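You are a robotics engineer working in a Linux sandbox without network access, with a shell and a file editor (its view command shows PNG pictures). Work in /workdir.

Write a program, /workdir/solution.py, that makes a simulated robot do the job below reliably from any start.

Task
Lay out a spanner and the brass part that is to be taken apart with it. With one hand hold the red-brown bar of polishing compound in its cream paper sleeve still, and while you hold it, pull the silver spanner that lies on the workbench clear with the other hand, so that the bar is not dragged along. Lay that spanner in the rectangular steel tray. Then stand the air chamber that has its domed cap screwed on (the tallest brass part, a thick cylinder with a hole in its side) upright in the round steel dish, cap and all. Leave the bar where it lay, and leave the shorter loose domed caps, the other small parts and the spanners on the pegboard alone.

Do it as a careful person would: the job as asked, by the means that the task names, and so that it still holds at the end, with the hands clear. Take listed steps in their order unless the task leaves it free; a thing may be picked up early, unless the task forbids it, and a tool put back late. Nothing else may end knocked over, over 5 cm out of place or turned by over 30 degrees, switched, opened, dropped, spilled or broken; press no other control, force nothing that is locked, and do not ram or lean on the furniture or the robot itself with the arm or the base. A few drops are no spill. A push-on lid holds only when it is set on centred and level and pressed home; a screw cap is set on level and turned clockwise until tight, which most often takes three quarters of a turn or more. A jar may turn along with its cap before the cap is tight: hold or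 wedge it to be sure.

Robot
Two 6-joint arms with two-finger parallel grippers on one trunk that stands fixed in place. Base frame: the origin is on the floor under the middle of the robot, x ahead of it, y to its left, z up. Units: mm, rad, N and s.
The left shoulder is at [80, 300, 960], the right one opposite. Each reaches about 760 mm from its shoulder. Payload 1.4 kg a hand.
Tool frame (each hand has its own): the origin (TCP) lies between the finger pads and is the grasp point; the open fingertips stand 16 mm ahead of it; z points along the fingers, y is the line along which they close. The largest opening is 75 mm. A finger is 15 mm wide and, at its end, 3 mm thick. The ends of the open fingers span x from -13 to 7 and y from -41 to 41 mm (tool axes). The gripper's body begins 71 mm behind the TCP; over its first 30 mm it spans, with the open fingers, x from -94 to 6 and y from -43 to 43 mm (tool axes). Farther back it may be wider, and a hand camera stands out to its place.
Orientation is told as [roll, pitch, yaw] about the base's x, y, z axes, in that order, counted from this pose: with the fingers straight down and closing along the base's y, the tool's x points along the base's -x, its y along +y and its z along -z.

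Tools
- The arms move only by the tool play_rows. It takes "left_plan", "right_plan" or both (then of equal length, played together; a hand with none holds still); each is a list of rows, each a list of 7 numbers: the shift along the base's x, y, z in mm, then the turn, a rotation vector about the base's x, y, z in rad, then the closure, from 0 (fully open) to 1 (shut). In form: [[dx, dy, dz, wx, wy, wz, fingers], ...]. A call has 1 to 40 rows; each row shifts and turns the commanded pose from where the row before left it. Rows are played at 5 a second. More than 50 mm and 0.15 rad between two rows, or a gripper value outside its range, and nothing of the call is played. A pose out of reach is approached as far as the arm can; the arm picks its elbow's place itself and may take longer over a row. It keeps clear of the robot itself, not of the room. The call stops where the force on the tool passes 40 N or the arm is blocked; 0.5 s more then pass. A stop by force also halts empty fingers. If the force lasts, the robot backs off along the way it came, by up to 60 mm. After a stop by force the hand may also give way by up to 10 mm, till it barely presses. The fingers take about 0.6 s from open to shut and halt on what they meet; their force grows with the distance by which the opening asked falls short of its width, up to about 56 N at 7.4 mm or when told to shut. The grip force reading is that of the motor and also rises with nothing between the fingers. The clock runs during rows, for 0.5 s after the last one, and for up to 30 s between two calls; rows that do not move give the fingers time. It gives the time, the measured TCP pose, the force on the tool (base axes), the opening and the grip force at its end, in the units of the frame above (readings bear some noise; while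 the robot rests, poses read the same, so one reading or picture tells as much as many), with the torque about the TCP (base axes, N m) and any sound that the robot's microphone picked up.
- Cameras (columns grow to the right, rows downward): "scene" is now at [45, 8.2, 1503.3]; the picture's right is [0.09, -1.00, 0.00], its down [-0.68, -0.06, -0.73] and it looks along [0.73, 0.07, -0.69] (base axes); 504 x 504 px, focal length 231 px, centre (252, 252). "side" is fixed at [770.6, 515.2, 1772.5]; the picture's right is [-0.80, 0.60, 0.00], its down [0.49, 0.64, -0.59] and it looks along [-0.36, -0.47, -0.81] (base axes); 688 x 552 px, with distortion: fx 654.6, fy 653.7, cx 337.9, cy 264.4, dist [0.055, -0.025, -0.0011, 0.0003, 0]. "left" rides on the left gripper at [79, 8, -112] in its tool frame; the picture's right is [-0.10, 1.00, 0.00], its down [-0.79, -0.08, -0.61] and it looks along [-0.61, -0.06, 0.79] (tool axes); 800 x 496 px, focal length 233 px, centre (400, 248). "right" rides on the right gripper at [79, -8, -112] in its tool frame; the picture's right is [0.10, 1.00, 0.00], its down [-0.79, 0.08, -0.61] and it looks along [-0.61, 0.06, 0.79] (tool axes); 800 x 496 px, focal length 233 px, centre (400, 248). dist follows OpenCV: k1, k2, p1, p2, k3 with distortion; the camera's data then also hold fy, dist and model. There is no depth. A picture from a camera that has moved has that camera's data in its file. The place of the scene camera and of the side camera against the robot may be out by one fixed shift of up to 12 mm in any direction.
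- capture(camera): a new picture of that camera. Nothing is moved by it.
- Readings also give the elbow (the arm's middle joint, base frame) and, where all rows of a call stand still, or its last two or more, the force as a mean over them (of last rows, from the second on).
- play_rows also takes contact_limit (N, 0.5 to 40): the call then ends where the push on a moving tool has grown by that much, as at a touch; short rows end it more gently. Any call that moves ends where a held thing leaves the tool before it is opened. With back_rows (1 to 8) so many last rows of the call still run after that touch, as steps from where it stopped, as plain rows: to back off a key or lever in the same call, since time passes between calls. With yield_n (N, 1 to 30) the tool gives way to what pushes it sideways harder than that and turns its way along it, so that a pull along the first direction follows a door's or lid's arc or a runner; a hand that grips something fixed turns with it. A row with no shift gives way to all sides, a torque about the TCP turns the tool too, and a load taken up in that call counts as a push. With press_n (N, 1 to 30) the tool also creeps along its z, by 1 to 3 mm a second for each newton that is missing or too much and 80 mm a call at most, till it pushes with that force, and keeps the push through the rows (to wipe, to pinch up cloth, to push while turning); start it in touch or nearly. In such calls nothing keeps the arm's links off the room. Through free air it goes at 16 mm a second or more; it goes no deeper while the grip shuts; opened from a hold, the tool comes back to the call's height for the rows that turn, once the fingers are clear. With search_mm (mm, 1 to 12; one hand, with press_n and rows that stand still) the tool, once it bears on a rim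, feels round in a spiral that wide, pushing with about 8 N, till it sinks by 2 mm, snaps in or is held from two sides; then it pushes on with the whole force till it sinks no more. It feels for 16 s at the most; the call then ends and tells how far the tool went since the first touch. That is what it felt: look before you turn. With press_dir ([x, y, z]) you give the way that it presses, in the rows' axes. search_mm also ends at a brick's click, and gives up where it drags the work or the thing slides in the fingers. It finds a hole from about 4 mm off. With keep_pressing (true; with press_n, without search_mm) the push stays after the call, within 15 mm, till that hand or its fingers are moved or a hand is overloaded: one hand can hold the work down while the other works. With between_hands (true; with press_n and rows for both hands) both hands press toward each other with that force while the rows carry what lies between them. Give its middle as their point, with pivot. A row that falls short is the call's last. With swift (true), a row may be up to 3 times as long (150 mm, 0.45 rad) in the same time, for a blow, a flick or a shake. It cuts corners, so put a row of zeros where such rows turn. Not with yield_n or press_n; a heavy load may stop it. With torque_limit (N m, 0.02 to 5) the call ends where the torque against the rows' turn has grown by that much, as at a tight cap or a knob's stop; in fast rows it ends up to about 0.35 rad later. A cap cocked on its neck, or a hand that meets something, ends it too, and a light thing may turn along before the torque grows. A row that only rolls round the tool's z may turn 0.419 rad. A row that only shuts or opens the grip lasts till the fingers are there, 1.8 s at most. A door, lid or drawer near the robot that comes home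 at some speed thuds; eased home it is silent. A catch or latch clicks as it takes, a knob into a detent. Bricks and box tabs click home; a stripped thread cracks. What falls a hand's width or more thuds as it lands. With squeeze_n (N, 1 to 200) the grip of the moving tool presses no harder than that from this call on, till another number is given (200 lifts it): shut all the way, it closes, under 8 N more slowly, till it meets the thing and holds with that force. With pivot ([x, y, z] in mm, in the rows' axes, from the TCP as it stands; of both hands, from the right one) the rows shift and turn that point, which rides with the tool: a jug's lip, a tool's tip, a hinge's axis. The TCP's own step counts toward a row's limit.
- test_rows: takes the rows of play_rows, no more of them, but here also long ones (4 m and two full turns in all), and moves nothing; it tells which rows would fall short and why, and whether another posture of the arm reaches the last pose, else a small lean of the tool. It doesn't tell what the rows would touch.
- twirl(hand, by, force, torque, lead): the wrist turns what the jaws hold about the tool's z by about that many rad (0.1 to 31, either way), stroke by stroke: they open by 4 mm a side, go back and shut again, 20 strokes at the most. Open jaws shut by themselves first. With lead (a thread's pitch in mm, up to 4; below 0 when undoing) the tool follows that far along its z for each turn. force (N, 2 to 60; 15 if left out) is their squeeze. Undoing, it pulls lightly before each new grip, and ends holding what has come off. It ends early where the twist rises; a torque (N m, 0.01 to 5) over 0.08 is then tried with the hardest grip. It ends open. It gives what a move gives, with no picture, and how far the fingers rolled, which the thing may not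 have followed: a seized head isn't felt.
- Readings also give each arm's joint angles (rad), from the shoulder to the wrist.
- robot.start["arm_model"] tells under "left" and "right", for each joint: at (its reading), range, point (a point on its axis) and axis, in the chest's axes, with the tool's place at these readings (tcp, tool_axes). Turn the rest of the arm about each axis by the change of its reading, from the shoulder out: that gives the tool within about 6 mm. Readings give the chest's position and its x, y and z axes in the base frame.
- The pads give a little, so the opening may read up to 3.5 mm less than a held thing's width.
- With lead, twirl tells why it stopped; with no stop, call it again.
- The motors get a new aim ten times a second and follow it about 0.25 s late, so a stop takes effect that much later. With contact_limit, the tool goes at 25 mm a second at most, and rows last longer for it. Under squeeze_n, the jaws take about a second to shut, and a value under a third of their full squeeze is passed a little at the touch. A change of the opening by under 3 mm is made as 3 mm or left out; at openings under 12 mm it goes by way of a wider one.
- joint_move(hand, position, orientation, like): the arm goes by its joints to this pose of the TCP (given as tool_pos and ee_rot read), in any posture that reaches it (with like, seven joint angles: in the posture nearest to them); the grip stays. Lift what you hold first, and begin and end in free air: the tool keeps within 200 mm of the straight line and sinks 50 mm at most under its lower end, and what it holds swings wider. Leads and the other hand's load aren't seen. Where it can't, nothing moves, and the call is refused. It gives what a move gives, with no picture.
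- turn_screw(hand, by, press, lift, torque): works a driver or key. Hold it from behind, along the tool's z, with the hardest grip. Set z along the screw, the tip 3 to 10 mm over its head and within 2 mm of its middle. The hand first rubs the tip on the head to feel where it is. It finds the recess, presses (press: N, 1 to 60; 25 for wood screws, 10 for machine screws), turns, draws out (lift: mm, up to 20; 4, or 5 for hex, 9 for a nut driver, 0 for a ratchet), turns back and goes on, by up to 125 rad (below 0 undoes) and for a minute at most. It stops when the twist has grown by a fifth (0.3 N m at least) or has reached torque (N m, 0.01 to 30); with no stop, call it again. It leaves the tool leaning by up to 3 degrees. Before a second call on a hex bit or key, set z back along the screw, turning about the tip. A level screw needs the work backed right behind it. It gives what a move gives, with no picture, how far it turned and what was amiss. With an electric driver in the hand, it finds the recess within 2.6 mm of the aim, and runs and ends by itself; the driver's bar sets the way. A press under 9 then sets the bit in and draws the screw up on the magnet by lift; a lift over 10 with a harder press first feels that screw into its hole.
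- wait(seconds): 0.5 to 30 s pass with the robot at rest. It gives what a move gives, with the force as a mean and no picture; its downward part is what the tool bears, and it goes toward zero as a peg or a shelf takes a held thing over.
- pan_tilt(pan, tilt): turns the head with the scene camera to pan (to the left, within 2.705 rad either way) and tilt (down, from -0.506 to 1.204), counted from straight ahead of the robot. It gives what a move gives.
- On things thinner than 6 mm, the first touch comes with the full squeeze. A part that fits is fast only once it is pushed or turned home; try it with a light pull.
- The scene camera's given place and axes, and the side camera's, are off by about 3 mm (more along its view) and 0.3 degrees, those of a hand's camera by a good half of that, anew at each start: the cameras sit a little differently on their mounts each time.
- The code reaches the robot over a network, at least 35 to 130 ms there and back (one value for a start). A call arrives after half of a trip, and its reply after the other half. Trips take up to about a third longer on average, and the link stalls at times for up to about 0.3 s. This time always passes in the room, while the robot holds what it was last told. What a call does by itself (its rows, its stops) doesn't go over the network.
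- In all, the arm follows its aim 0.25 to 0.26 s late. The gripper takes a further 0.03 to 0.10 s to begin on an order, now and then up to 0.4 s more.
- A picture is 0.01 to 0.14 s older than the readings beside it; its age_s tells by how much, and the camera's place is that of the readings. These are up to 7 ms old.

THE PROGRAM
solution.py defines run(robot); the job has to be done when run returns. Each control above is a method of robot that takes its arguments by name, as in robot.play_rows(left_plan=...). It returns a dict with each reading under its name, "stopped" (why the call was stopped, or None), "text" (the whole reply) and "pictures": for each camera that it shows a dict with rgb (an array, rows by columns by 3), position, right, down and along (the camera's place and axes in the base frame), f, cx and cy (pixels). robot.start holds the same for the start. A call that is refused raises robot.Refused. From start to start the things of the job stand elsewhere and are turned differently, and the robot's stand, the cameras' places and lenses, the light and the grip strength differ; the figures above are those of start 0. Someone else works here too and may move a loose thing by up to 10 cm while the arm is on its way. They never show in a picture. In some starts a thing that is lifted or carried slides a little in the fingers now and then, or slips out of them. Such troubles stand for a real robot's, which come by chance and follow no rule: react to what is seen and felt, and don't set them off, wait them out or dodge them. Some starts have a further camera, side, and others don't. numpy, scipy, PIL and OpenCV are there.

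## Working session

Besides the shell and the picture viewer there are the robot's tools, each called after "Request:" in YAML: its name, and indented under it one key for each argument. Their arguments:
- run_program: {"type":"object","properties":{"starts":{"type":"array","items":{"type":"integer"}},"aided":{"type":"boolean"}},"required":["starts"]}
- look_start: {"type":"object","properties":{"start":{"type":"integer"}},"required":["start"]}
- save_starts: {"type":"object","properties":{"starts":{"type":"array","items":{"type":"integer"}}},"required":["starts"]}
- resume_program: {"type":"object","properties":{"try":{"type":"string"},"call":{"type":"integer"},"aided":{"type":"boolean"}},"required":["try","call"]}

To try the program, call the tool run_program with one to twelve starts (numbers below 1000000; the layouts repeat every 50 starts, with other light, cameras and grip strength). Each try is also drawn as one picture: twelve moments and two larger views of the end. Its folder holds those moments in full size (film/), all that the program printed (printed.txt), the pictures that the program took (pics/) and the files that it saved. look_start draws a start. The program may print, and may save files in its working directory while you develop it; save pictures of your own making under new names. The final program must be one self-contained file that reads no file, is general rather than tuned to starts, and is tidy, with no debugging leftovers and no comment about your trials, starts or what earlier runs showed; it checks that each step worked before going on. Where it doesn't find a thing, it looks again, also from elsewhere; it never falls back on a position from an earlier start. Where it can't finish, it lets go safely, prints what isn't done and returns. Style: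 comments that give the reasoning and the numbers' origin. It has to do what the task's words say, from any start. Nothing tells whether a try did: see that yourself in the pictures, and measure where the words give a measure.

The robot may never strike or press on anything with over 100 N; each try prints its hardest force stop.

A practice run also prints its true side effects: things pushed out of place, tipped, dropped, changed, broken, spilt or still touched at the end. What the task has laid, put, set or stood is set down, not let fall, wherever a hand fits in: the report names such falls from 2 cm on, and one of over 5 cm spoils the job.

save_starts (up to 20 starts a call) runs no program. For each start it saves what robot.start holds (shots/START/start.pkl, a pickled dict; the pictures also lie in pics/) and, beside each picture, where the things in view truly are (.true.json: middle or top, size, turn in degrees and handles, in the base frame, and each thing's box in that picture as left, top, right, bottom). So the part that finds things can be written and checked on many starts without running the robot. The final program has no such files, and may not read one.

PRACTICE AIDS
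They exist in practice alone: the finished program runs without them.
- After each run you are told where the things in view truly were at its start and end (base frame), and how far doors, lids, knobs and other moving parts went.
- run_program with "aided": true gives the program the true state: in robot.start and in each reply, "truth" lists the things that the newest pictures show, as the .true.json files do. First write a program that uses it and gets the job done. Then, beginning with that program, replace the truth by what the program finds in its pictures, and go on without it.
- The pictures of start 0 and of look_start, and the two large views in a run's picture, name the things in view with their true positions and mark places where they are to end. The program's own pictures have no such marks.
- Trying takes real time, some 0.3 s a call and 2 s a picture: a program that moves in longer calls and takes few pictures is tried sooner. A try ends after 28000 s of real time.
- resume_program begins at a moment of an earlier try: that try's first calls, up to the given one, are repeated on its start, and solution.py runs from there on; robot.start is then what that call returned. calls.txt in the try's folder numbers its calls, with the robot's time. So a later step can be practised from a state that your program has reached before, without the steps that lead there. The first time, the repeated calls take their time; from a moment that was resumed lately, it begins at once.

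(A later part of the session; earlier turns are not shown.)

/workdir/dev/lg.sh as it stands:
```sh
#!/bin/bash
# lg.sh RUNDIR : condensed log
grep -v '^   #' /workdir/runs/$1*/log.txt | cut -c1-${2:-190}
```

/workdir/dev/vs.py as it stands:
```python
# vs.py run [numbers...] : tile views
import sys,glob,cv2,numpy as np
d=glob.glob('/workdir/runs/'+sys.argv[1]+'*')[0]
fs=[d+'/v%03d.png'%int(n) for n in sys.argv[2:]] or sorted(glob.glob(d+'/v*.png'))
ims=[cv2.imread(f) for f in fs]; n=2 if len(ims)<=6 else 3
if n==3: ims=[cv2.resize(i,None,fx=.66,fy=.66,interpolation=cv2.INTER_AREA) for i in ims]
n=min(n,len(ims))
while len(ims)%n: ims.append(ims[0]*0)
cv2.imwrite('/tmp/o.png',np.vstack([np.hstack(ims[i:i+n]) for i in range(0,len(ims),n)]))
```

```bash
cd /workdir; dev/lg.sh 013_start13 | sed -n '10,200p'
```

```text
  found dish [531. 277. 880.] y0 t0 edge 0.52 score 0.40 true [524. 279. 901.] y95 t0
  found chamber [656.7 186.1 880. ] y0 t0 edge 0.36 score 0.28 true [650. 190. 901.] y-90 t0
  30s hold_bar 
  30s take left bar 382
  grip u0 z22 yaw-0 tilt0 pitch30
  35s travel left [517.1  60.8 965.1]
  view #13 l m0.73 [ 1.8 -7.7  5.2] [ 0.4 -1.6  2.1]
  look bar [541.2  62.6 880. ] y5 t0 edge 0.63 col 1.00 free 1.00 true [537.  67. 893.] y4 t0
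  descended to +24.6 (until 24), off line 0.2
  view #17 l m0.57 [ 1.1 -9.1  5.3] [ 0.4 -1.6  1.9]
  look bar [541.2  62.7 880. ] y5 t0 edge 0.54 col 0.87 free 1.00 true [537.  67. 893.] y4 t0
  descended to -2.3 (until 0), off line 1.0
  gripped 35.9
  54s take right spanner 1849
  grip u0 z17 yaw-0 tilt0 pitch40
  58s travel right [ 591.1 -109.9  948.4]
  view #25 r m0.70 [  6.1 -13.7 -12.4] [-1.4  3.5  0.4]
  look spanner [617.5 -95.9 880. ] y28 t0 edge 0.38 col 0.82 free 1.00 true [611. -91. 884.] y28 t1
  descended to +21.0 (until 24), off line 3.4
  view #29 r m0.58 [  5.1 -12.  -12.7] [-1.6  3.5 -0. ]
  look spanner [616.6 -94.9 880. ] y28 t0 edge 0.37 col 0.74 free 1.00 true [611. -91. 884.] y28 t1
  descended to -3.9 (until -12), off line 3.7
  gripped 12.6
  88s pull_clear right
!! Trying again: the spanner has slipped out.
  99s recover spanner the spanner has slip
 107s find ['spanner', 'tray', 
 107s travel right [ 430. -300. 1100.]
  view #48 r m0.79 [ 0.9 -7.9 -7.1] [-1.1  3.3  0.9]
  found spanner [ 567.1 -131.2  880. ] y29 t0 edge 0.49 score 0.46 true [ 562. -127.  884.] y29 t1
  found tray [ 609.1 -269.4  880. ] y122 t0 edge 0.60 score 0.60 true [ 607. -264.  891.] y123 t0
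  MISSING dish [531. 277. 880.] y0 t0 edge 0.01 score 0.01 true [524. 279. 901.] y95 t0
  MISSING chamber [656.7 186.1 880. ] y0 t0 edge 0.00 score 0.00 true [650. 190. 901.] y-90 t0
 125s take right spanner 1822
  grip u0 z17 yaw-0 tilt0 pitch32
 134s travel right [ 546.1 -143.   950.1]
  view #51 r m0.58 [  4.7 -12.4 -10.1] [-1.4  3.4  0.7]
  look spanner [ 568.7 -131.7  880. ] y29 t0 edge 0.42 col 0.93 free 1.00 true [ 562. -127.  884.] y29 t1
  descended to +24.3 (until 24), off line 1.1
  view #55 r m0.51 [  9.  -11.9 -12.8] [-1.2  2.9  0.7]
  look spanner [ 570.8 -131.6  880. ] y29 t0 edge 0.37 col 0.63 free 1.00 true [ 562. -127.  884.] y29 t1
  descended to -6.9 (until -12), off line 3.7
  gripped 12.6
 160s pull_clear right
 171s put right
  view #69 r m0.55 [  4.9  -9.9 -11.9] [-1.4  3.4  0.8] load spanner [ 553.9 -152.4  920.3] y29 t1 sc 0.44 slip [-0.4  2.6  0.2] 0 true [ 548. -147.  922.] y29 t2
 173s travel right [ 606.2 -270.8  945.8]
  view #71 r m0.86 [-0.1 -5.5 -9.6] [-1.3  3.7  1. ] load spanner [ 606.1 -263.4  951. ] y-27 t3 sc 0.56 slip [-1.6  3.   1.9] -1 true [ 602. -257.  951.] y-26 t0
  look tray [ 610.9 -269.2  880. ] y122 t0 edge 0.77 col 1.00 free 0.76 true [ 607. -264.  891.] y123 t0
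  descended to +23.2 (until 30), off line 1.0
  view #75 r m0.81 [ -0.9  -6.9 -10.1] [-1.2  3.8  0.8] load spanner [ 609.9 -270.8  906.3] y-28 t1 sc 0.61 slip [-2.3  3.   2.8] -1 true [ 605. -264.  907.] y-27 t3
  look tray [ 610.9 -269.2  880. ] y122 t0 edge 0.74 col 0.83 free 0.78 true [ 607. -264.  891.] y123 t0
  descended to +3.8 (until -15), off line 0.5
  view #81 r m0.78 [-0.4 -7.8 -9.8] [-1.2  3.7  0.6] load spanner [ 612.2 -269.7  887.1] y-28 t1 sc 0.48 slip [-1.9  3.4  3.8] -1 true [ 607. -264.  889.] y-27 t2
  view #86 r m0.86 [-0.1 -8.2 -9.9] [-1.2  3.7  0.7]
  look spanner [ 610.6 -268.3  884.5] y-27 t1 edge 0.53 col 0.43 free 0.99 true [ 606. -263.  888.] y-27 t1
 216s travel right [ 430. -300. 1100.]
 220s release_bar 
 224s travel left [ 430.  300. 1100.]
 226s find []
 226s travel left [ 430.  300. 1100.]
 226s travel right [ 430. -300. 1100.]
  view #93 l m0.83 [ 1.  -3.   7.1] [ 0.4 -1.   2.1]
  view #94 r m0.80 [ 0.8 -7.8 -7.9] [-1.2  3.3  0.8]
  found bar [542.2  62.9 880. ] y4 t0 edge 0.63 score 0.62 true [537.  67. 893.] y5 t0
  found tray [ 610.3 -268.7  880. ] y123 t0 edge 0.60 score 0.53 true [ 608. -264.  891.] y123 t0
  found dish [531.6 277.  880. ] y0 t0 edge 0.49 score 0.38 true [524. 279. 901.] y95 t0
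  found chamber [656.2 186.  880. ] y0 t0 edge 0.37 score 0.30 true [650. 190. 901.] y-90 t0
 233s take left chamber 454
  grip u7 z27 yaw-30 tilt0 pitch50
 235s travel left [621.  206.3 988.5]
  view #97 l m0.80 [ 1.1 -1.5  5. ] [-0.3 -0.2  2.5]
  look chamber [656.5 186.1 880. ] y0 t0 edge 0.52 col 0.58 free 1.00 true [650. 190. 901.] y-90 t0
  descended to +22.9 (until 24), off line 1.5
  view #102 l m0.28 [ 1.1 -1.5  5. ] [-0.3 -0.2  2.5]
  look chamber [664.1 182.8 880. ] y0 t0 edge 0.49 col 0.48 free 0.68 true [650. 190. 901.] y-90 t0
  descended to -1.3 (until 0), off line 1.4
  gripped 28.8
 258s put left
  view #112 l m0.77 [ 1.  -2.4  3. ] [-0.3 -0.   2.4] load chamber [663.8 180.1 936.2] y10 t0 sc 0.24 slip [-0.4 -1.4 -1.3] 0 true [651. 189. 957.] y-90 t0
 260s travel left [529.1 275.6 977.8]
  view #114 l m0.77 [ 4.2 -6.9  6.2] [ 0.1 -2.8  1.6] load chamber [543.1 269.  983.3] y-148 t3 sc 0.24 slip [-1.2 -3.4 -1.6] 2 true [ 525.  261. 1001.] y-3 t2
  look dish [530.2 278.2 880. ] y0 t0 edge 0.53 col 0.35 free 0.77 true [524. 279. 901.] y95 t0
  descended to +40.3 (until 40), off line 0.6
  view #118 l m0.33 [ 4.2 -6.9  6.2] [ 0.1 -2.8  1.6] load chamber [530.5 281.  927.1] y-76 t0 sc 0.28 slip [ 2.9 -3.   4.8] 2 true [513. 268. 953.] y-1 t2
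  look dish [529.1 279.3 880. ] y0 t0 edge 0.55 col 0.69 free 0.89 true [524. 279. 901.] y95 t0
  descended to +4.8 (until -15), off line 0.2
  view #124 l m0.31 [ 4.2 -6.9  6.2] [ 0.1 -2.8  1.6] load chamber [526.9 275.4 905.6] y167 t1 sc 0.33 slip [ 0.4 -2.3 -3. ] 2 true [512. 268. 925.] y-1 t2
!! Trying again: the chamber has not come to rest.
 291s recover chamber the chamber has not 
 296s find ['chamber', 'dish']
 296s travel right [ 430. -300. 1100.]
  view #128 l m0.36 [ 4.2 -6.9  6.2] [ 0.1 -2.8  1.6] load chamber [526.9 275.4 934.5] y168 t1 sc 0.12 slip [ 0.4 -2.3 -3. ] 2 true [512. 268. 953.] y-1 t2
  view #129 r m0.79 [ 0.6 -7.7 -8. ] [-1.2  3.3  0.8]
  found bar [542.2  63.1 880. ] y4 t0 edge 0.63 score 0.63 true [537.  67. 893.] y5 t0
  found tray [ 609.5 -269.2  880. ] y123 t0 edge 0.63 score 0.63 true [ 608. -264.  891.] y123 t0
  found dish [529.5 277.7 880. ] y0 t0 edge 0.43 score 0.36 true [524. 279. 901.] y95 t0
 302s put left
  view #130 l m0.30 [ 4.2 -6.9  6.2] [ 0.1 -2.8  1.6] load chamber [529.6 278.5 928. ] y-160 t1 sc 0.23 slip [ 3.1 -3.   4.2] 1 true [512. 268. 953.] y-1 t2
 307s travel left [529.5 283.6 984. ]
  view #132 l m0.46 [ 8.9  0.1 -5.9] [ 0.6 -0.2  0.7] load chamber [534.7 287.1 953.9] y21 t4 sc 0.26 slip [ 3.  -0.   3.7] -0 true [515. 304. 987.] y-121 t7
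  look dish [525.1 281.  880. ] y0 t0 edge 0.33 col 0.70 free 0.95 true [524. 279. 901.] y95 t0
  descended to +38.9 (until 40), off line 1.4
  view #136 l m0.41 [ 9.2  4.4 -4.4] [ 0.5 -0.1  0.7] load chamber [524.  284.6 934.4] y13 t0 sc 0.19 slip [ 3.  -0.   3.7] -0 true [502. 298. 966.] y-120 t5
  look dish [537.  290.8 880. ] y0 t0 edge 0.35 col 0.97 free 0.89 true [524. 279. 901.] y95 t0
  descended to -10.2 (until -15), off line 4.1
  view #148 l m0.48 [ 2.3 -0.2 -0.2] [2.3 0.4 1.8] load chamber [534.6 286.2 887.9] y-119 t2 sc -0.02 slip [ 3.  -0.   3.7] -0 true [520. 303. 916.] y-120 t3
  view #153 l m0.50 [ 6.  -7.7 -5.3] [ 1.1 -0.1  2.4]
  look chamber [524.8 303.1 894. ] y0 t0 edge 0.48 col 0.01 free 1.00 true [519. 304. 915.] y-120 t0
 353s travel left [ 430.  300. 1100.]
 355s release_bar 
!! Done: the spanner lies in the tray and the chamber stands in the dish.
done 356s
```

```bash
cd /workdir; dev/lg.sh 013_start10 | sed -n '10,62p'; echo; dev/lg.sh 013_start23 | sed -n '18,62p'
```

```text
  found dish [438.7 244.4 880. ] y0 t0 edge 0.57 score 0.55 true [436. 231. 901.] y-177 t0
  found chamber [552.6 199.8 880. ] y0 t0 edge 0.40 score 0.30 true [550. 190. 901.] y-90 t0
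  22s hold_bar 
  22s take left bar 363
  grip u0 z25 yaw-0 tilt-6 pitch10
  27s travel left [392.2  27.5 969.5]
  view #13 l m0.79 [-0.5 14.9 -2.7] [-0.8  1.6 -1.7]
  look bar [406.1  29.3 880. ] y44 t0 edge 0.66 col 1.00 free 1.00 true [407.  21. 893.] y44 t0
  descended to +21.1 (until 24), off line 0.5
  view #17 l m0.75 [-1.5 15.3 -2.5] [-0.9  1.7 -1.8]
  look bar [406.2  30.3 880. ] y44 t0 edge 0.63 col 0.59 free 1.00 true [407.  21. 893.] y44 t0
  descended to -1.3 (until 0), off line 1.3
  gripped 36.7
  45s take right spanner 2134
  grip u-0 z17 yaw156 tilt-6 pitch48
  48s travel right [576.3 -24.7 946.8]
  view #25 r m0.74 [-4.6 11.2  7.2] [ 3.4 -2.5 -2.8]
  look spanner [598.9   1.7 880. ] y-95 t0 edge 0.50 col 0.89 free 1.00 true [599.  -7. 884.] y-94 t1
  descended to +21.5 (until 24), off line 2.0
  view #29 r m0.67 [-7.3  8.7  8.8] [ 3.3 -2.4 -2.7]
  look spanner [591.    2.9 880. ] y-89 t0 edge 0.46 col 0.57 free 0.72 true [599.  -7. 884.] y-94 t1
  descended to -0.3 (until -12), off line 2.4
  gripped 12.3
  81s pull_clear right
  95s put right
  view #45 r m0.71 [-8.9  9.1  9.4] [ 3.2 -2.3 -2.8] load spanner [543.4 -24.1 918.9] y-113 t2 sc 0.09 slip [0. 0. 0.] 0 true [546. -32. 921.] y-108 t1
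 100s travel right [ 538.3 -221.   949.4]
  view #47 r m0.62 [-8.1  1.4  9. ] [ 2.6 -2.1 -3.1] load spanner [ 546.6 -227.   949.3] y-115 t4 sc 0.23 slip [-6.6 -1.9  8. ] -3 true [ 544. -240.  951.] y-111 t1
  look tray [ 541.1 -229.4  880. ] y34 t0 edge 0.67 col 0.87 free 0.63 true [ 543. -234.  891.] y34 t0
  descended to +28.7 (until 30), off line 0.4
  view #51 r m0.38 [-8.1  1.4  9. ] [ 2.6 -2.1 -3.1] load spanner [ 533.1 -244.8  913.8] y-117 t3 sc 0.25 slip [ 5.3 -2.  -5.1] -1 true [ 539. -243.  914.] y-112 t4
  look tray [ 540.6 -228.   880. ] y34 t0 edge 0.56 col 1.00 free 0.85 true [ 543. -234.  891.] y34 t0
  descended to +12.0 (until -15), off line 9.6
  view #59 r m0.14 [-8.1  1.4  9. ] [ 2.6 -2.1 -3.1] load spanner [ 551.9 -219.1  894.9] y-115 t6 sc 0.34 slip [ 2.2 -0.9 -0.8] -4 true [ 555. -222.  897.] y-113 t7
!! Trying again: the spanner has not come to rest.
 137s recover spanner the spanner has not 
 144s find ['spanner', 'tray']
  view #63 r m0.52 [-8.3  2.4  8. ] [ 2.9 -2.2 -3.4] load spanner [ 556.6 -210.5  920.8] y-115 t9 sc 0.43 slip [-2.5 -0.5  8.7] -8 true [ 555. -223.  926.] y-114 t8
  found tray [ 541.1 -227.6  880. ] y34 t0 edge 0.53 score 0.48 true [ 543. -234.  891.] y34 t0
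  MISSING dish [438.7 244.4 880. ] y0 t0 edge 0.09 score 0.09 true [436. 231. 901.] y-177 t0
  found chamber [555.4 227.1 880. ] y0 t0 edge 0.19 score 0.13 true [550. 190. 901.] y-90 t0
 147s put right
  view #64 r m0.51 [-8.6  2.1  8.1] [ 2.9 -2.2 -3.5] load spanner [ 556.  -210.9  922.4] y-115 t10 sc 0.43 slip [-3.5 -0.5  7.6] -10 true [ 555. -223.  926.] y-114 t8
 151s travel right [ 542.7 -225.5  951.8]
  view #66 r m0.68 [-6.7  8.1  7. ] [ 4.3 -4.7 -3.3] load spanner [ 541.  -221.7  936.9] y-176 t1 sc 0.43 slip [-1.3 -0.4  4.4] -7 true [ 541. -228.  940.] y-174 t1
  look tray [ 539.5 -226.7  880. ] y34 t0 edge 0.73 col 1.00 free 0.67 true [ 543. -234.  891.] y34 t0
  descended to +29.6 (until 30), off line 0.7
  view #72 r m0.64 [-5.7  8.9  7.7] [ 4.4 -4.7 -2.6] load spanner [ 539.1 -226.4  914.5] y-175 t1 sc 0.45 slip [-0.2  0.   3. ] -7 true [ 539. -233.  917.] y-174 t2
  look tray [ 541.3 -227.6  880. ] y34 t0 edge 0.69 col 1.00 free 0.82 true [ 543. -234.  891.] y34 t0
  descended to +0.6 (until -15), off line 4.5
  view #80 r m0.43 [-6.5 10.1  8. ] [ 4.3 -5.3 -3. ] load spanner [ 548.7 -225.   884.2] y-177 t1 sc 0.39 slip [-2.4  0.   5.6] -6 true [ 547. -234.  888.] y-176 t1
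  view #85 r m0.66 [-6.6  7.1  7.4] [ 4.5 -4.9 -2.9]
  look spanner [ 546.9 -227.4  883. ] y-176 t0 edge 0.51 col 0.84 free 1.00 true [ 546. -234.  888.] y-176 t1

  descended to +23.7 (until 24), off line 0.6
  view #17 l m0.73 [-1.2  3.8  9.3] [-0.3 -2.4  3.6]
  look bar [461.9  36.4 880. ] y62 t0 edge 0.73 col 0.00 free 1.00 true [464.  34. 893.] y62 t0
  descended to -0.5 (until 0), off line 0.8
  gripped 39.1
  52s take right spanner 1562
  grip u-15 z18 yaw-172 tilt6 pitch32
  55s travel right [ 549.2 -124.9  950.8]
  view #25 r m0.71 [-3.8 -1.3 -2.1] [-1.1  3.3  0.1]
  look spanner [ 563.2 -126.   880. ] y122 t0 edge 0.57 col 0.97 free 0.92 true [ 562. -127.  884.] y121 t1
  descended to +15.2 (until 24), off line 5.1
  view #28 r m0.59 [-6.1  1.1 -2. ] [-1.   3.5 -0. ]
  look spanner [ 563.  -126.7  880. ] y121 t0 edge 0.50 col 0.50 free 1.00 true [ 562. -127.  884.] y121 t1
  descended to +4.5 (until -12), off line 3.0
  gripped 12.2
  81s pull_clear right
!! Trying again: the spanner has slipped out.
  91s recover spanner the spanner has slip
  97s find ['spanner', 'tray', 
  97s travel right [ 430. -300. 1100.]
  view #46 r m0.77 [-6.3  2.1 -2.4] [-0.9  2.8 -0.1]
  found spanner [ 589.8 -182.3  880. ] y131 t0 edge 0.54 score 0.54 true [ 589. -183.  884.] y131 t1
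  found tray [ 540.9 -316.7  880. ] y158 t0 edge 0.62 score 0.62 true [ 543. -319.  891.] y-22 t0
  MISSING dish [502.8 307.7 880. ] y0 t0 edge 0.00 score 0.00 true [501. 303. 901.] y-8 t0
  found chamber [604.  147.1 880. ] y0 t0 edge 0.40 score 0.31 true [600. 140. 901.] y-90 t0
 110s take right spanner 2120
  grip u0 z17 yaw-172 tilt0 pitch40
 119s travel right [ 568.  -163.4  948.4]
  view #49 r m0.71 [-4.6 -0.6 -3.4] [-1.   3.3 -0. ]
  look spanner [ 589.8 -181.7  880. ] y132 t0 edge 0.52 col 0.84 free 1.00 true [ 589. -183.  884.] y131 t1
  descended to +23.5 (until 24), off line 4.7
  view #53 r m0.57 [-5.5  2.  -2.8] [-1.1  3.1  0.2]
  look spanner [ 590.3 -182.1  880. ] y132 t0 edge 0.53 col 0.71 free 1.00 true [ 589. -183.  884.] y131 t1
  descended to +1.9 (until -12), off line 1.3
  gripped 12.5
 149s pull_clear right
 163s put right
  view #70 r m0.68 [-4.4  3.4 -4.9] [-1.1  3.2  0.1] load spanner [ 612.3 -208.3  928.8] y140 t3 sc 0.51 slip [-3.9  0.   3.8] -0 true [ 611. -209.  932.] y140 t3
 165s travel right [ 535.9 -310.3  952.6]
  view #72 r m0.76 [-5.   5.5 -4. ] [-1.1  3.   0.2] load spanner [ 540.2 -312.2  929.8] y129 t1 sc 0.53 slip [-4.  -0.4  4.7] -0 true [ 539. -311.  934.] y129 t1
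  look tray [ 540.7 -318.8  880. ] y158 t0 edge 0.68 col 0.81 free 0.88 true [ 543. -319.  891.] y-22 t0
  descended to +31.1 (until 30), off line 0.7
  view #76 r m0.74 [-4.9  5.7 -4.1] [-1.1  3.   0.2] load spanner [ 541.9 -319.4  916.1] y128 t1 sc 0.49 slip [-5.1  0.   4.3] -1 true [ 541. -318.  919.] y128 t0
  look tray [ 540.6 -318.8  880. ] y158 t0 edge 0.66 col 0.82 free 0.84 true [ 543. -319.  891.] y-22 t0
  descended to -0.7 (until -15), off line 3.0
```

```bash
cd /workdir; awk '/take right spanner 1849/,/recover/' runs/013_start13/log.txt | cut -c1-170 | tail -22; echo; awk '/take right spanner 1562/,/recover/' runs/013_start23/log.txt | cut -c1-170 | tail -19; python dev/vs.py 013_start13 97 102 112 114 118 124 132 136 148
```

```text
   #27 r n4 d[  2.9   4.7 -19.5] -> [590.5 -91.9 941.8] F[ 0.8 -0.9  1. ] op48.1 g0  
   #28 r n3 d[  4.8   1.  -10.1] -> [593.1 -91.  927.7] F[-6.  -3.  -0.3] op48.1 g0  
  descended to +21.0 (until 24), off line 3.4
  view #29 r m0.58 [  5.1 -12.  -12.7] [-1.6  3.5 -0. ]
  look spanner [616.6 -94.9 880. ] y28 t0 edge 0.37 col 0.74 free 1.00 true [611. -91. 884.] y28 t1
   #30 r n2 d[2.7 0.1 0.9] -> [598.9 -89.8 930.4] F[-1.8 -0.4  0.9] op48.1 g0  
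   #31 r n2 d[-2.1 -0.9 -0.8] -> [596.7 -90.1 928.7] F[-5.1 -2.1 -0.8] op48.1 g0  
   #32 r n3 d[ 2.9  1.  -9.7] -> [600.6 -89.1 924.3] F[5.4 2.2 1.8] op48.1 g0  
   #33 r n2 d[-0.2  0.4 -7.9] -> [599.8 -88.1 915.1] F[-3.2 -1.4  0. ] op48.1 g0  
   #34 r n2 d[ 2.5  0.4 -4.5] -> [600.  -88.1 907.4] F[-4.6 -0.6  1.6] op48.1 g0  
   #35 r n2 d[ 4.5  1.6 -3.6] -> [605.8 -86.1 906.5] F[-4.9 -1.9  1.4] op48.1 g0  
   #36 r n2 d[-0.4  0.1 -5.4] -> [606.9 -85.2 907. ] F[1.3 0.7 1.7] op48.1 g0  
  descended to -3.9 (until -12), off line 3.7
   #37 r n12 d[0. 0. 0.] {'squeeze_n': 40}-> [606.9 -85.  906.5] F[-4.5 -2.3  2.6] op12.6 g31  
  gripped 12.6
  88s pull_clear right
   #39 r n3 d[ 0.  0. 12.] -> [603.7 -86.8 908.4] F[-7.8 -4.  -2. ] op12.6 g31  
   #40 r n2 d[ 3.2  1.8 10.1] -> [605.5 -86.3 912.6] F[-5.8 -3.1 -1.6] op12.6 g31  
   #41 r n7 d[-42.4 -42.4   0. ] -> [ 565.1 -125.4  908. ] F[ 8.9  4.3 -0.4] op12.6 g31  
   #42 r n5 d[ 0.  -0.  42.5] -> [ 566.8 -124.7  945.8] F[0.6 0.2 0.7] op0.0 g2 stopped in row 4 (right hand): the held thing left the tool; the commanded pose is now the
!! Trying again: the spanner has slipped out.
  99s recover spanner the spanner has slip

  view #28 r m0.59 [-6.1  1.1 -2. ] [-1.   3.5 -0. ]
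  look spanner [ 563.  -126.7  880. ] y121 t0 edge 0.50 col 0.50 free 1.00 true [ 562. -127.  884.] y121 t1
   #29 r n2 d[ 4.7 -4.3  1.9] -> [ 563.2 -130.7  916.5] F[ 4.9  2.2 -0.9] op48.1 g0  
   #30 r n2 d[ 4.6 -2.7 -7.7] -> [ 571.2 -133.   917.6] F[4.  1.3 1. ] op48.1 g0  
   #31 r n3 d[-3.3 -0.5 -9.5] -> [ 566.7 -134.3  910.9] F[-4.7 -2.5 -0.6] op48.1 g0  
   #32 r n2 d[ 1.9  0.4 -5.4] -> [ 570.7 -132.7  911.1] F[-7.7 -1.8 -0.7] op48.1 g0  
   #33 r n2 d[ 1.3 -0.8 -5. ] -> [ 571.6 -133.2  906.7] F[0.5 1.9 1.9] op48.1 g0  
   #34 r n2 d[ 1.3 -0.7 -4.8] -> [ 571.7 -133.2  905.1] F[1.2 1.5 4.8] op48.1 g0  
  descended to +4.5 (until -12), off line 3.0
   #35 r n3 d[  4.6  -2.7 -17.2] -> [ 572.1 -133.4  904. ] F[ 2.4  5.1 10.2] op48.1 g0  
   #36 r n12 d[0. 0. 0.] {'squeeze_n': 40}-> [ 574.7 -135.3  902.2] F[-8.9 -2.2  5.4] op12.2 g40  
  gripped 12.2
  81s pull_clear right
   #38 r n3 d[ 0.  0. 12.] -> [ 575.8 -136.6  902.8] F[-10.4  -4.   -0.3] op12.2 g41  
   #39 r n2 d[-1.1  1.3 11.4] -> [ 575.4 -136.6  910.2] F[-3.8 -1.3  0.6] op12.2 g41  
   #40 r n7 d[ 23.  -55.4   0. ] -> [ 596.  -191.5  904. ] F[-5.  -0.9 -0.5] op12.2 g41  
   #41 r n5 d[ 0.   0.  42.4] -> [ 598.2 -190.5  943.2] F[ 0.2 -0.3  0.2] op0.0 g26 stopped in row 4 (right hand): the held thing left the tool; the commanded pose is now
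!! Trying again: the spanner has slipped out.
  91s recover spanner the spanner has slip
```

View /tmp/o.png

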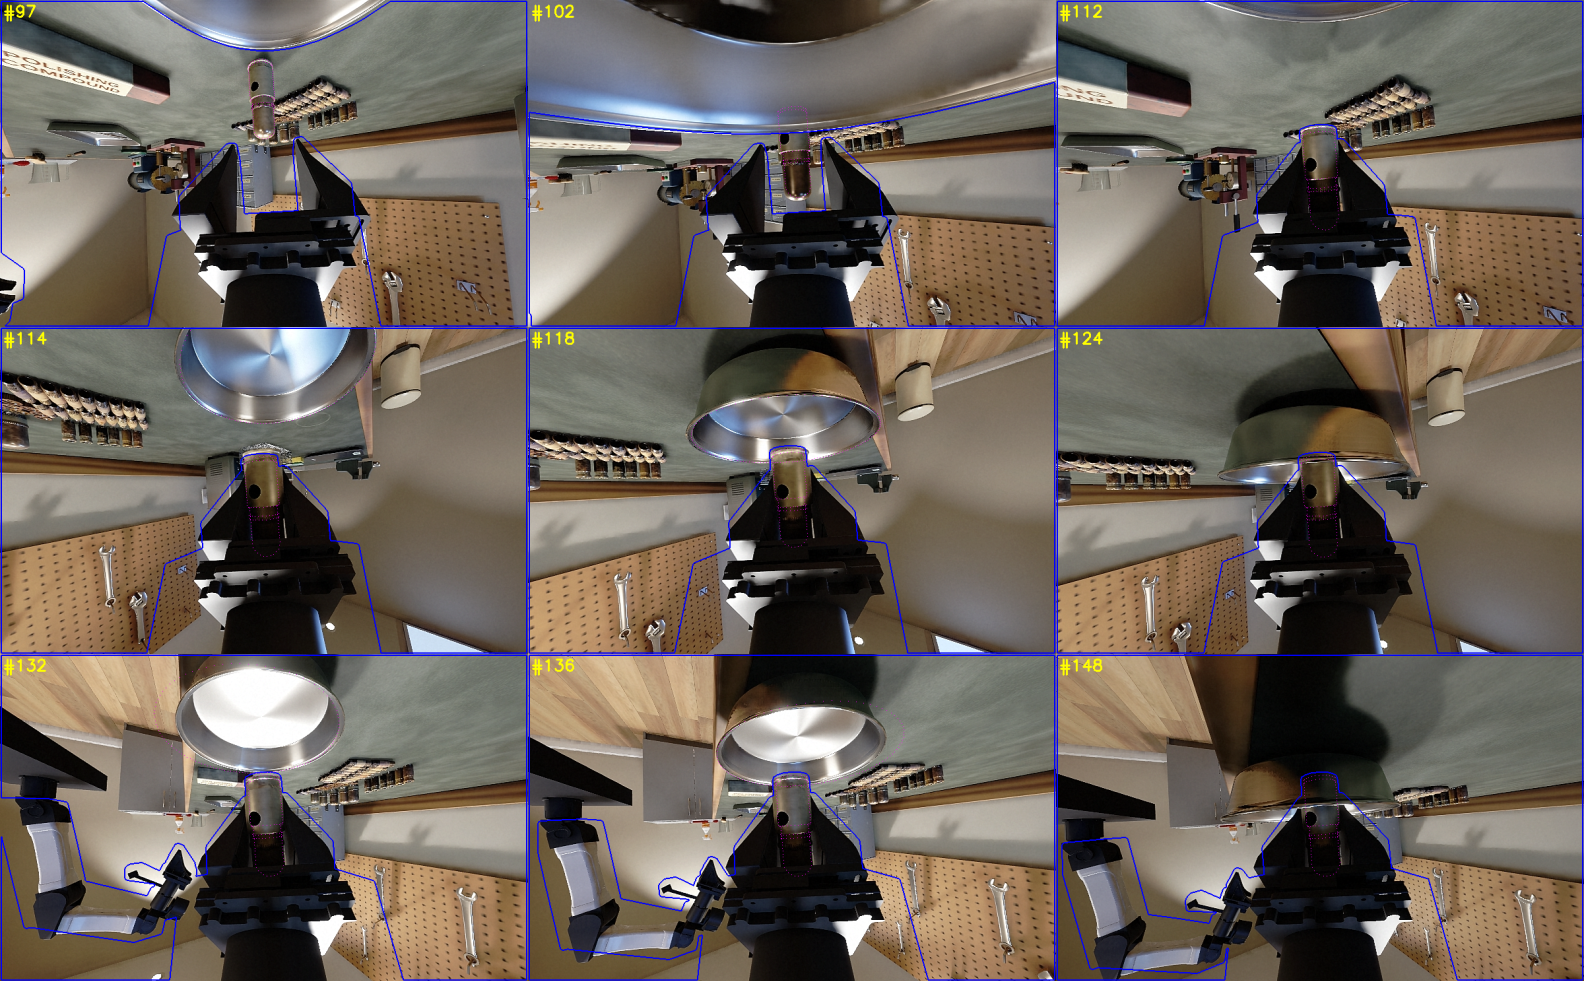

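```bash
cd /workdir; awk '/258s put left/,/353s/' runs/013_start13/log.txt | cut -c1-150 | grep '^   #\|desc\|view' | cut -c1-110; python dev/vs.py 013_start10 25 29 45 47 51 59
```

```text
  view #112 l m0.77 [ 1.  -2.4  3. ] [-0.3 -0.   2.4] load chamber [663.8 180.1 936.2] y10 t0 sc 0.24 slip [-0
   #113 l n15 d[-133.4   92.9   17.8] -> [533.3 274.  999.8] F[-0.9  0.9  0.4] op27.9 g24  
  view #114 l m0.77 [ 4.2 -6.9  6.2] [ 0.1 -2.8  1.6] load chamber [543.1 269.  983.3] y-148 t3 sc 0.24 slip [
   #115 l n2 d[-9.6  7.8  0. ] -> [522.2 280.8 995.4] F[ 1.5 -0.5  0.3] op27.9 g23  
   #116 l n4 d[ -0.9   2.9 -20. ] -> [520.1 284.9 970.8] F[ 6.9 -4.2  1.8] op27.9 g23  
   #117 l n4 d[  1.2  -1.2 -20. ] -> [520.8 284.  951. ] F[-0.6  0.4 -1.1] op27.9 g24  
  descended to +40.3 (until 40), off line 0.6
  view #118 l m0.33 [ 4.2 -6.9  6.2] [ 0.1 -2.8  1.6] load chamber [530.5 281.  927.1] y-76 t0 sc 0.28 slip [ 
   #119 l n2 d[-1.2 -1.3  0. ] -> [520.3 283.2 950.7] F[ 4.2 -2.8 -0.2] op27.9 g23  
   #120 l n3 d[ -1.   -0.8 -16.4] -> [518.  282.5 934.7] F[ 3.4 -3.  -0.3] op27.9 g23  
   #121 l n2 d[ 1.3 -0.1 -8.4] -> [519.2 282.5 930.1] F[ 2.3 -1.4  0.2] op27.9 g23  
   #122 l n2 d[ 0.   0.  -6.1] -> [519.8 281.8 926.7] F[ 1.5 -1.5  1.1] op27.9 g24  
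   #123 l n2 d[ 0.  0. -5.] -> [519.5 282.4 922.7] F[ 1.8 -0.5  0.5] op27.9 g24  
  descended to +4.8 (until -15), off line 0.2
  view #124 l m0.31 [ 4.2 -6.9  6.2] [ 0.1 -2.8  1.6] load chamber [526.9 275.4 905.6] y167 t1 sc 0.33 slip [ 
   #125 l n4 d[ 0.   0.  29.7] -> [518.6 283.1 939.4] F[-0.5  1.1 -3.7] op27.9 g24  
   #126 l n3 d[ 0.9 -0.7 13. ] -> [519.7 282.3 951.6] F[ 0.4  0.3 -2.9] op27.9 g23  
  view #128 l m0.36 [ 4.2 -6.9  6.2] [ 0.1 -2.8  1.6] load chamber [526.9 275.4 934.5] y168 t1 sc 0.12 slip [ 
  view #129 r m0.79 [ 0.6 -7.7 -8. ] [-1.2  3.3  0.8]
  view #130 l m0.30 [ 4.2 -6.9  6.2] [ 0.1 -2.8  1.6] load chamber [529.6 278.5 928. ] y-160 t1 sc 0.23 slip [
   #131 l n22 d[ 5.7  8.1 26.2] -> [525.7 291.3 989.4] F[-1.3  0.2 -0.6] op27.9 g23  
  view #132 l m0.46 [ 8.9  0.1 -5.9] [ 0.6 -0.2  0.7] load chamber [534.7 287.1 953.9] y21 t4 sc 0.26 slip [ 3
   #133 l n2 d[-9.2 -5.5  0. ] -> [517.8 287.4 980.9] F[5.7 2.3 0.3] op27.9 g24  
   #134 l n2 d[-2.9 -2.3  0. ] -> [515.2 284.4 984.7] F[ 5.   2.5 -0.5] op27.9 g24  
   #135 l n3 d[ -1.    0.1 -15.2] -> [512.9 283.8 968.4] F[ 4.3  1.3 -0.8] op27.9 g23  
  descended to +38.9 (until 40), off line 1.4
  view #136 l m0.41 [ 9.2  4.4 -4.4] [ 0.5 -0.1  0.7] load chamber [524.  284.6 934.4] y13 t0 sc 0.19 slip [ 3
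   #137 l n2 d[10.3  5.   0. ] -> [521.5 287.2 972.7] F[-5.5 -1.6 -2.4] op27.9 g23  
   #138 l n2 d[3.4 2.2 0. ] -> [525.6 288.4 973.3] F[-4.2 -2.4 -2.5] op27.9 g23  
   #139 l n2 d[0.1 1.3 0. ] -> [526.1 290.4 973.1] F[-3.8 -2.4 -1.9] op27.9 g23  
   #140 l n4 d[ -0.3  -0.4 -20. ] -> [527.3 292.3 957.7] F[-0.2  0.2  0.4] op27.9 g24  
   #141 l n3 d[ -1.5  -2.3 -14.9] -> [525.6 290.3 943. ] F[ 0.7 -0.1  0.5] op27.9 g24  
   #142 l n2 d[ 0.2 -0.3 -7.5] -> [525.3 290.2 935.8] F[-1.   0.6  1.5] op27.9 g23  
   #143 l n2 d[ 0.5 -0.2 -5. ] -> [526.4 289.1 931.4] F[-0.2  1.8 -0.2] op27.9 g23  
   #144 l n2 d[-0.6  0.9 -5. ] -> [525.  289.5 925.6] F[-1.2  0.  -1. ] op27.9 g23  
   #145 l n2 d[ 0.8  0.5 -5. ] -> [525.4 289.9 920.2] F[-0.8  0.2 -1.3] op27.9 g23  
   #146 l n2 d[ 0.4  0.1 -5. ] -> [527.1 290.  917.9] F[-0.2  0.   0.5] op27.9 g23  
   #147 l n2 d[-1.3 -0.  -4.9] -> [529.8 289.1 917.8] F[4.  1.6 3.7] op27.9 g24  
  descended to -10.2 (until -15), off line 4.1
  view #148 l m0.48 [ 2.3 -0.2 -0.2] [2.3 0.4 1.8] load chamber [534.6 286.2 887.9] y-119 t2 sc -0.02 slip [ 3
   #149 l n1 d[0. 0. 8.] -> [529.3 289.  918.1] F[-2.3 -0.6 -0.6] op27.9 g24  
   #150 l n9 d[0. 0. 0.] {'squeeze_n': 200}-> [527.  289.3 918.7] F[-2.3 -0.8  0.5] op60.1 g0  
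   #151 l n9 d[-19.8  31.1  82.1] -> [507.8 320.  991.8] F[ 2.3  1.6 -0.9] op60.1 g0  
   #152 l n2 d[-0.6  0.4  9. ] -> [ 507.1  320.5 1000. ] F[-4.6 -2.6 -4.5] op60.1 g0  
  view #153 l m0.50 [ 6.  -7.7 -5.3] [ 1.1 -0.1  2.4]
```

```bash
cd /workdir; awk '/take right spanner 2134/,/recover/' runs/013_start10/log.txt | grep '^   #\|desc\|view' | cut -c1-110
```

```text
   #23 r n8 d[0. 0. 0.] {'squeeze_n': 200}-> [ 433.  -302.  1099.9] F[-2.3 -0.8 -2.5] op48.0 g0  
   #24 r n12 d[ 150.7  270.3 -161. ] -> [584.2 -37.3 944.6] F[2.6 1.1 1.8] op48.0 g0  
  view #25 r m0.74 [-4.6 11.2  7.2] [ 3.4 -2.5 -2.8]
   #26 r n4 d[  1.8   6.6 -19.2] -> [587.9 -29.4 927.3] F[6.3 3.3 2.1] op48.0 g0  
   #27 r n3 d[  2.4   3.5 -15.8] -> [589.1 -24.2 914.7] F[ 0.6 -0.1  2. ] op48.0 g0  
   #28 r n2 d[ 1.2 -1.7 -3.2] -> [589.1 -24.8 908.7] F[-3.9 -1.7  0.5] op48.0 g0  
  descended to +21.5 (until 24), off line 2.0
  view #29 r m0.67 [-7.3  8.7  8.8] [ 3.3 -2.4 -2.7]
   #30 r n3 d[-2.2  1.9 -0. ] -> [587.  -22.5 906.4] F[-7.6 -2.3 -1.8] op48.0 g0  
   #31 r n3 d[ 2.9  4.  -9. ] -> [590.4 -18.2 897.1] F[-8.5 -1.6 -2.1] op48.0 g0  
   #32 r n2 d[ 1.   1.4 -4.7] -> [591.5 -17.4 893. ] F[-4.7 -1.4 -0.3] op48.0 g0  
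   #33 r n2 d[ 1.1  1.9 -4.5] -> [593.2 -14.7 888.9] F[3.7 0.3 2.1] op48.0 g0  
   #34 r n2 d[ 0.8  0.8 -5. ] -> [593.1 -14.5 888.4] F[-3.9 -2.9  1.7] op48.0 g1  
   #35 r n2 d[ 1.4  1.6 -4.5] -> [594.6 -13.9 888.8] F[-8.1 -3.3  2.1] op48.0 g0  
  descended to -0.3 (until -12), off line 2.4
   #36 r n3 d[  5.    5.6 -16.3] -> [602.1 -10.8 887.8] F[-10.4  -6.9   5.9] op48.2 g0  
   #37 r n12 d[0. 0. 0.] {'squeeze_n': 40}-> [611.   -3.9 887.8] F[-1.4 -1.3  4.4] op12.3 g36  
   #39 r n3 d[ 0. -0. 12.] -> [609.3  -4.8 888.9] F[ 0.1 -1.2  1.5] op12.1 g35  
   #40 r n2 d[ 1.7  0.9 10.9] -> [606.1  -5.3 889.7] F[-5.4 -2.8 -0.2] op12.1 g35  
   #41 r n2 d[ 4.9  1.4 10.1] -> [604.8  -6.1 890.6] F[-6.7 -2.7 -1.9] op12.1 g34  
   #42 r n2 d[6.2 2.2 9.2] -> [609.7  -4.  899.1] F[-10.6  -4.1  -2.2] op12.1 g35  
   #43 r n7 d[-55.4 -23.    0. ] -> [553.4 -26.2 889.1] F[ 6.3  1.7 -0.4] op12.1 g34  
   #44 r n5 d[ 0.   0.  40.6] -> [553.4 -26.8 925. ] F[-0.5 -1.  -2.9] op12.1 g34  
  view #45 r m0.71 [-8.9  9.1  9.4] [ 3.2 -2.3 -2.8] load spanner [543.4 -24.1 918.9] y-113 t2 sc 0.09 slip [0
   #46 r n10 d[  -6.2 -203.3   15. ] -> [ 549.9 -230.1  955.9] F[-6.5  1.7 -1.1] op12.1 g34  
  view #47 r m0.62 [-8.1  1.4  9. ] [ 2.6 -2.1 -3.1] load spanner [ 546.6 -227.   949.3] y-115 t4 sc 0.23 slip
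   #48 r n2 d[-3.8 -1.3  0. ] -> [ 545.  -231.1  954.4] F[-3.5  0.2 -1.7] op12.1 g34  
   #49 r n4 d[  0.1  -0.7 -20. ] -> [ 544.8 -230.9  939.5] F[-0.4 -0.4  0.4] op12.1 g34  
   #50 r n3 d[  0.3  -0.9 -18.7] -> [ 545.2 -231.4  919.5] F[-0.2 -1.1 -0.1] op12.1 g35  
  descended to +28.7 (until 30), off line 0.4
  view #51 r m0.38 [-8.1  1.4  9. ] [ 2.6 -2.1 -3.1] load spanner [ 533.1 -244.8  913.8] y-117 t3 sc 0.25 slip
   #52 r n2 d[ 5.5 13.   0. ] -> [ 551.1 -220.7  917.7] F[-2.8 -0.3 -0.7] op12.1 g34  
   #53 r n2 d[0.8 4.5 0. ] -> [ 552.4 -217.6  918.9] F[-2.1  0.  -0.3] op12.1 g34  
   #54 r n2 d[-0.2  2.   0. ] -> [ 551.4 -215.2  916.9] F[-3.  -0.4  0.1] op12.1 g34  
   #55 r n3 d[  0.7   0.1 -13.2] -> [ 553.3 -214.   907.6] F[-2.  -0.3 -0.1] op12.1 g34  
   #56 r n2 d[-1.2 -1.1 -8.6] -> [ 555.3 -214.   903.3] F[ 2.  -0.4  4. ] op12.1 g34  
   #57 r n2 d[ 0.   0.  -6.4] -> [ 558.3 -213.4  902.9] F[ 1.  -0.9  4.7] op12.1 g34  
   #58 r n2 d[ 0.   0.  -6.2] -> [ 561.1 -211.7  902.4] F[ 0.4 -0.6  5.4] op11.9 g33  
  descended to +12.0 (until -15), off line 9.6
  view #59 r m0.14 [-8.1  1.4  9. ] [ 2.6 -2.1 -3.1] load spanner [ 551.9 -219.1  894.9] y-115 t6 sc 0.34 slip
```

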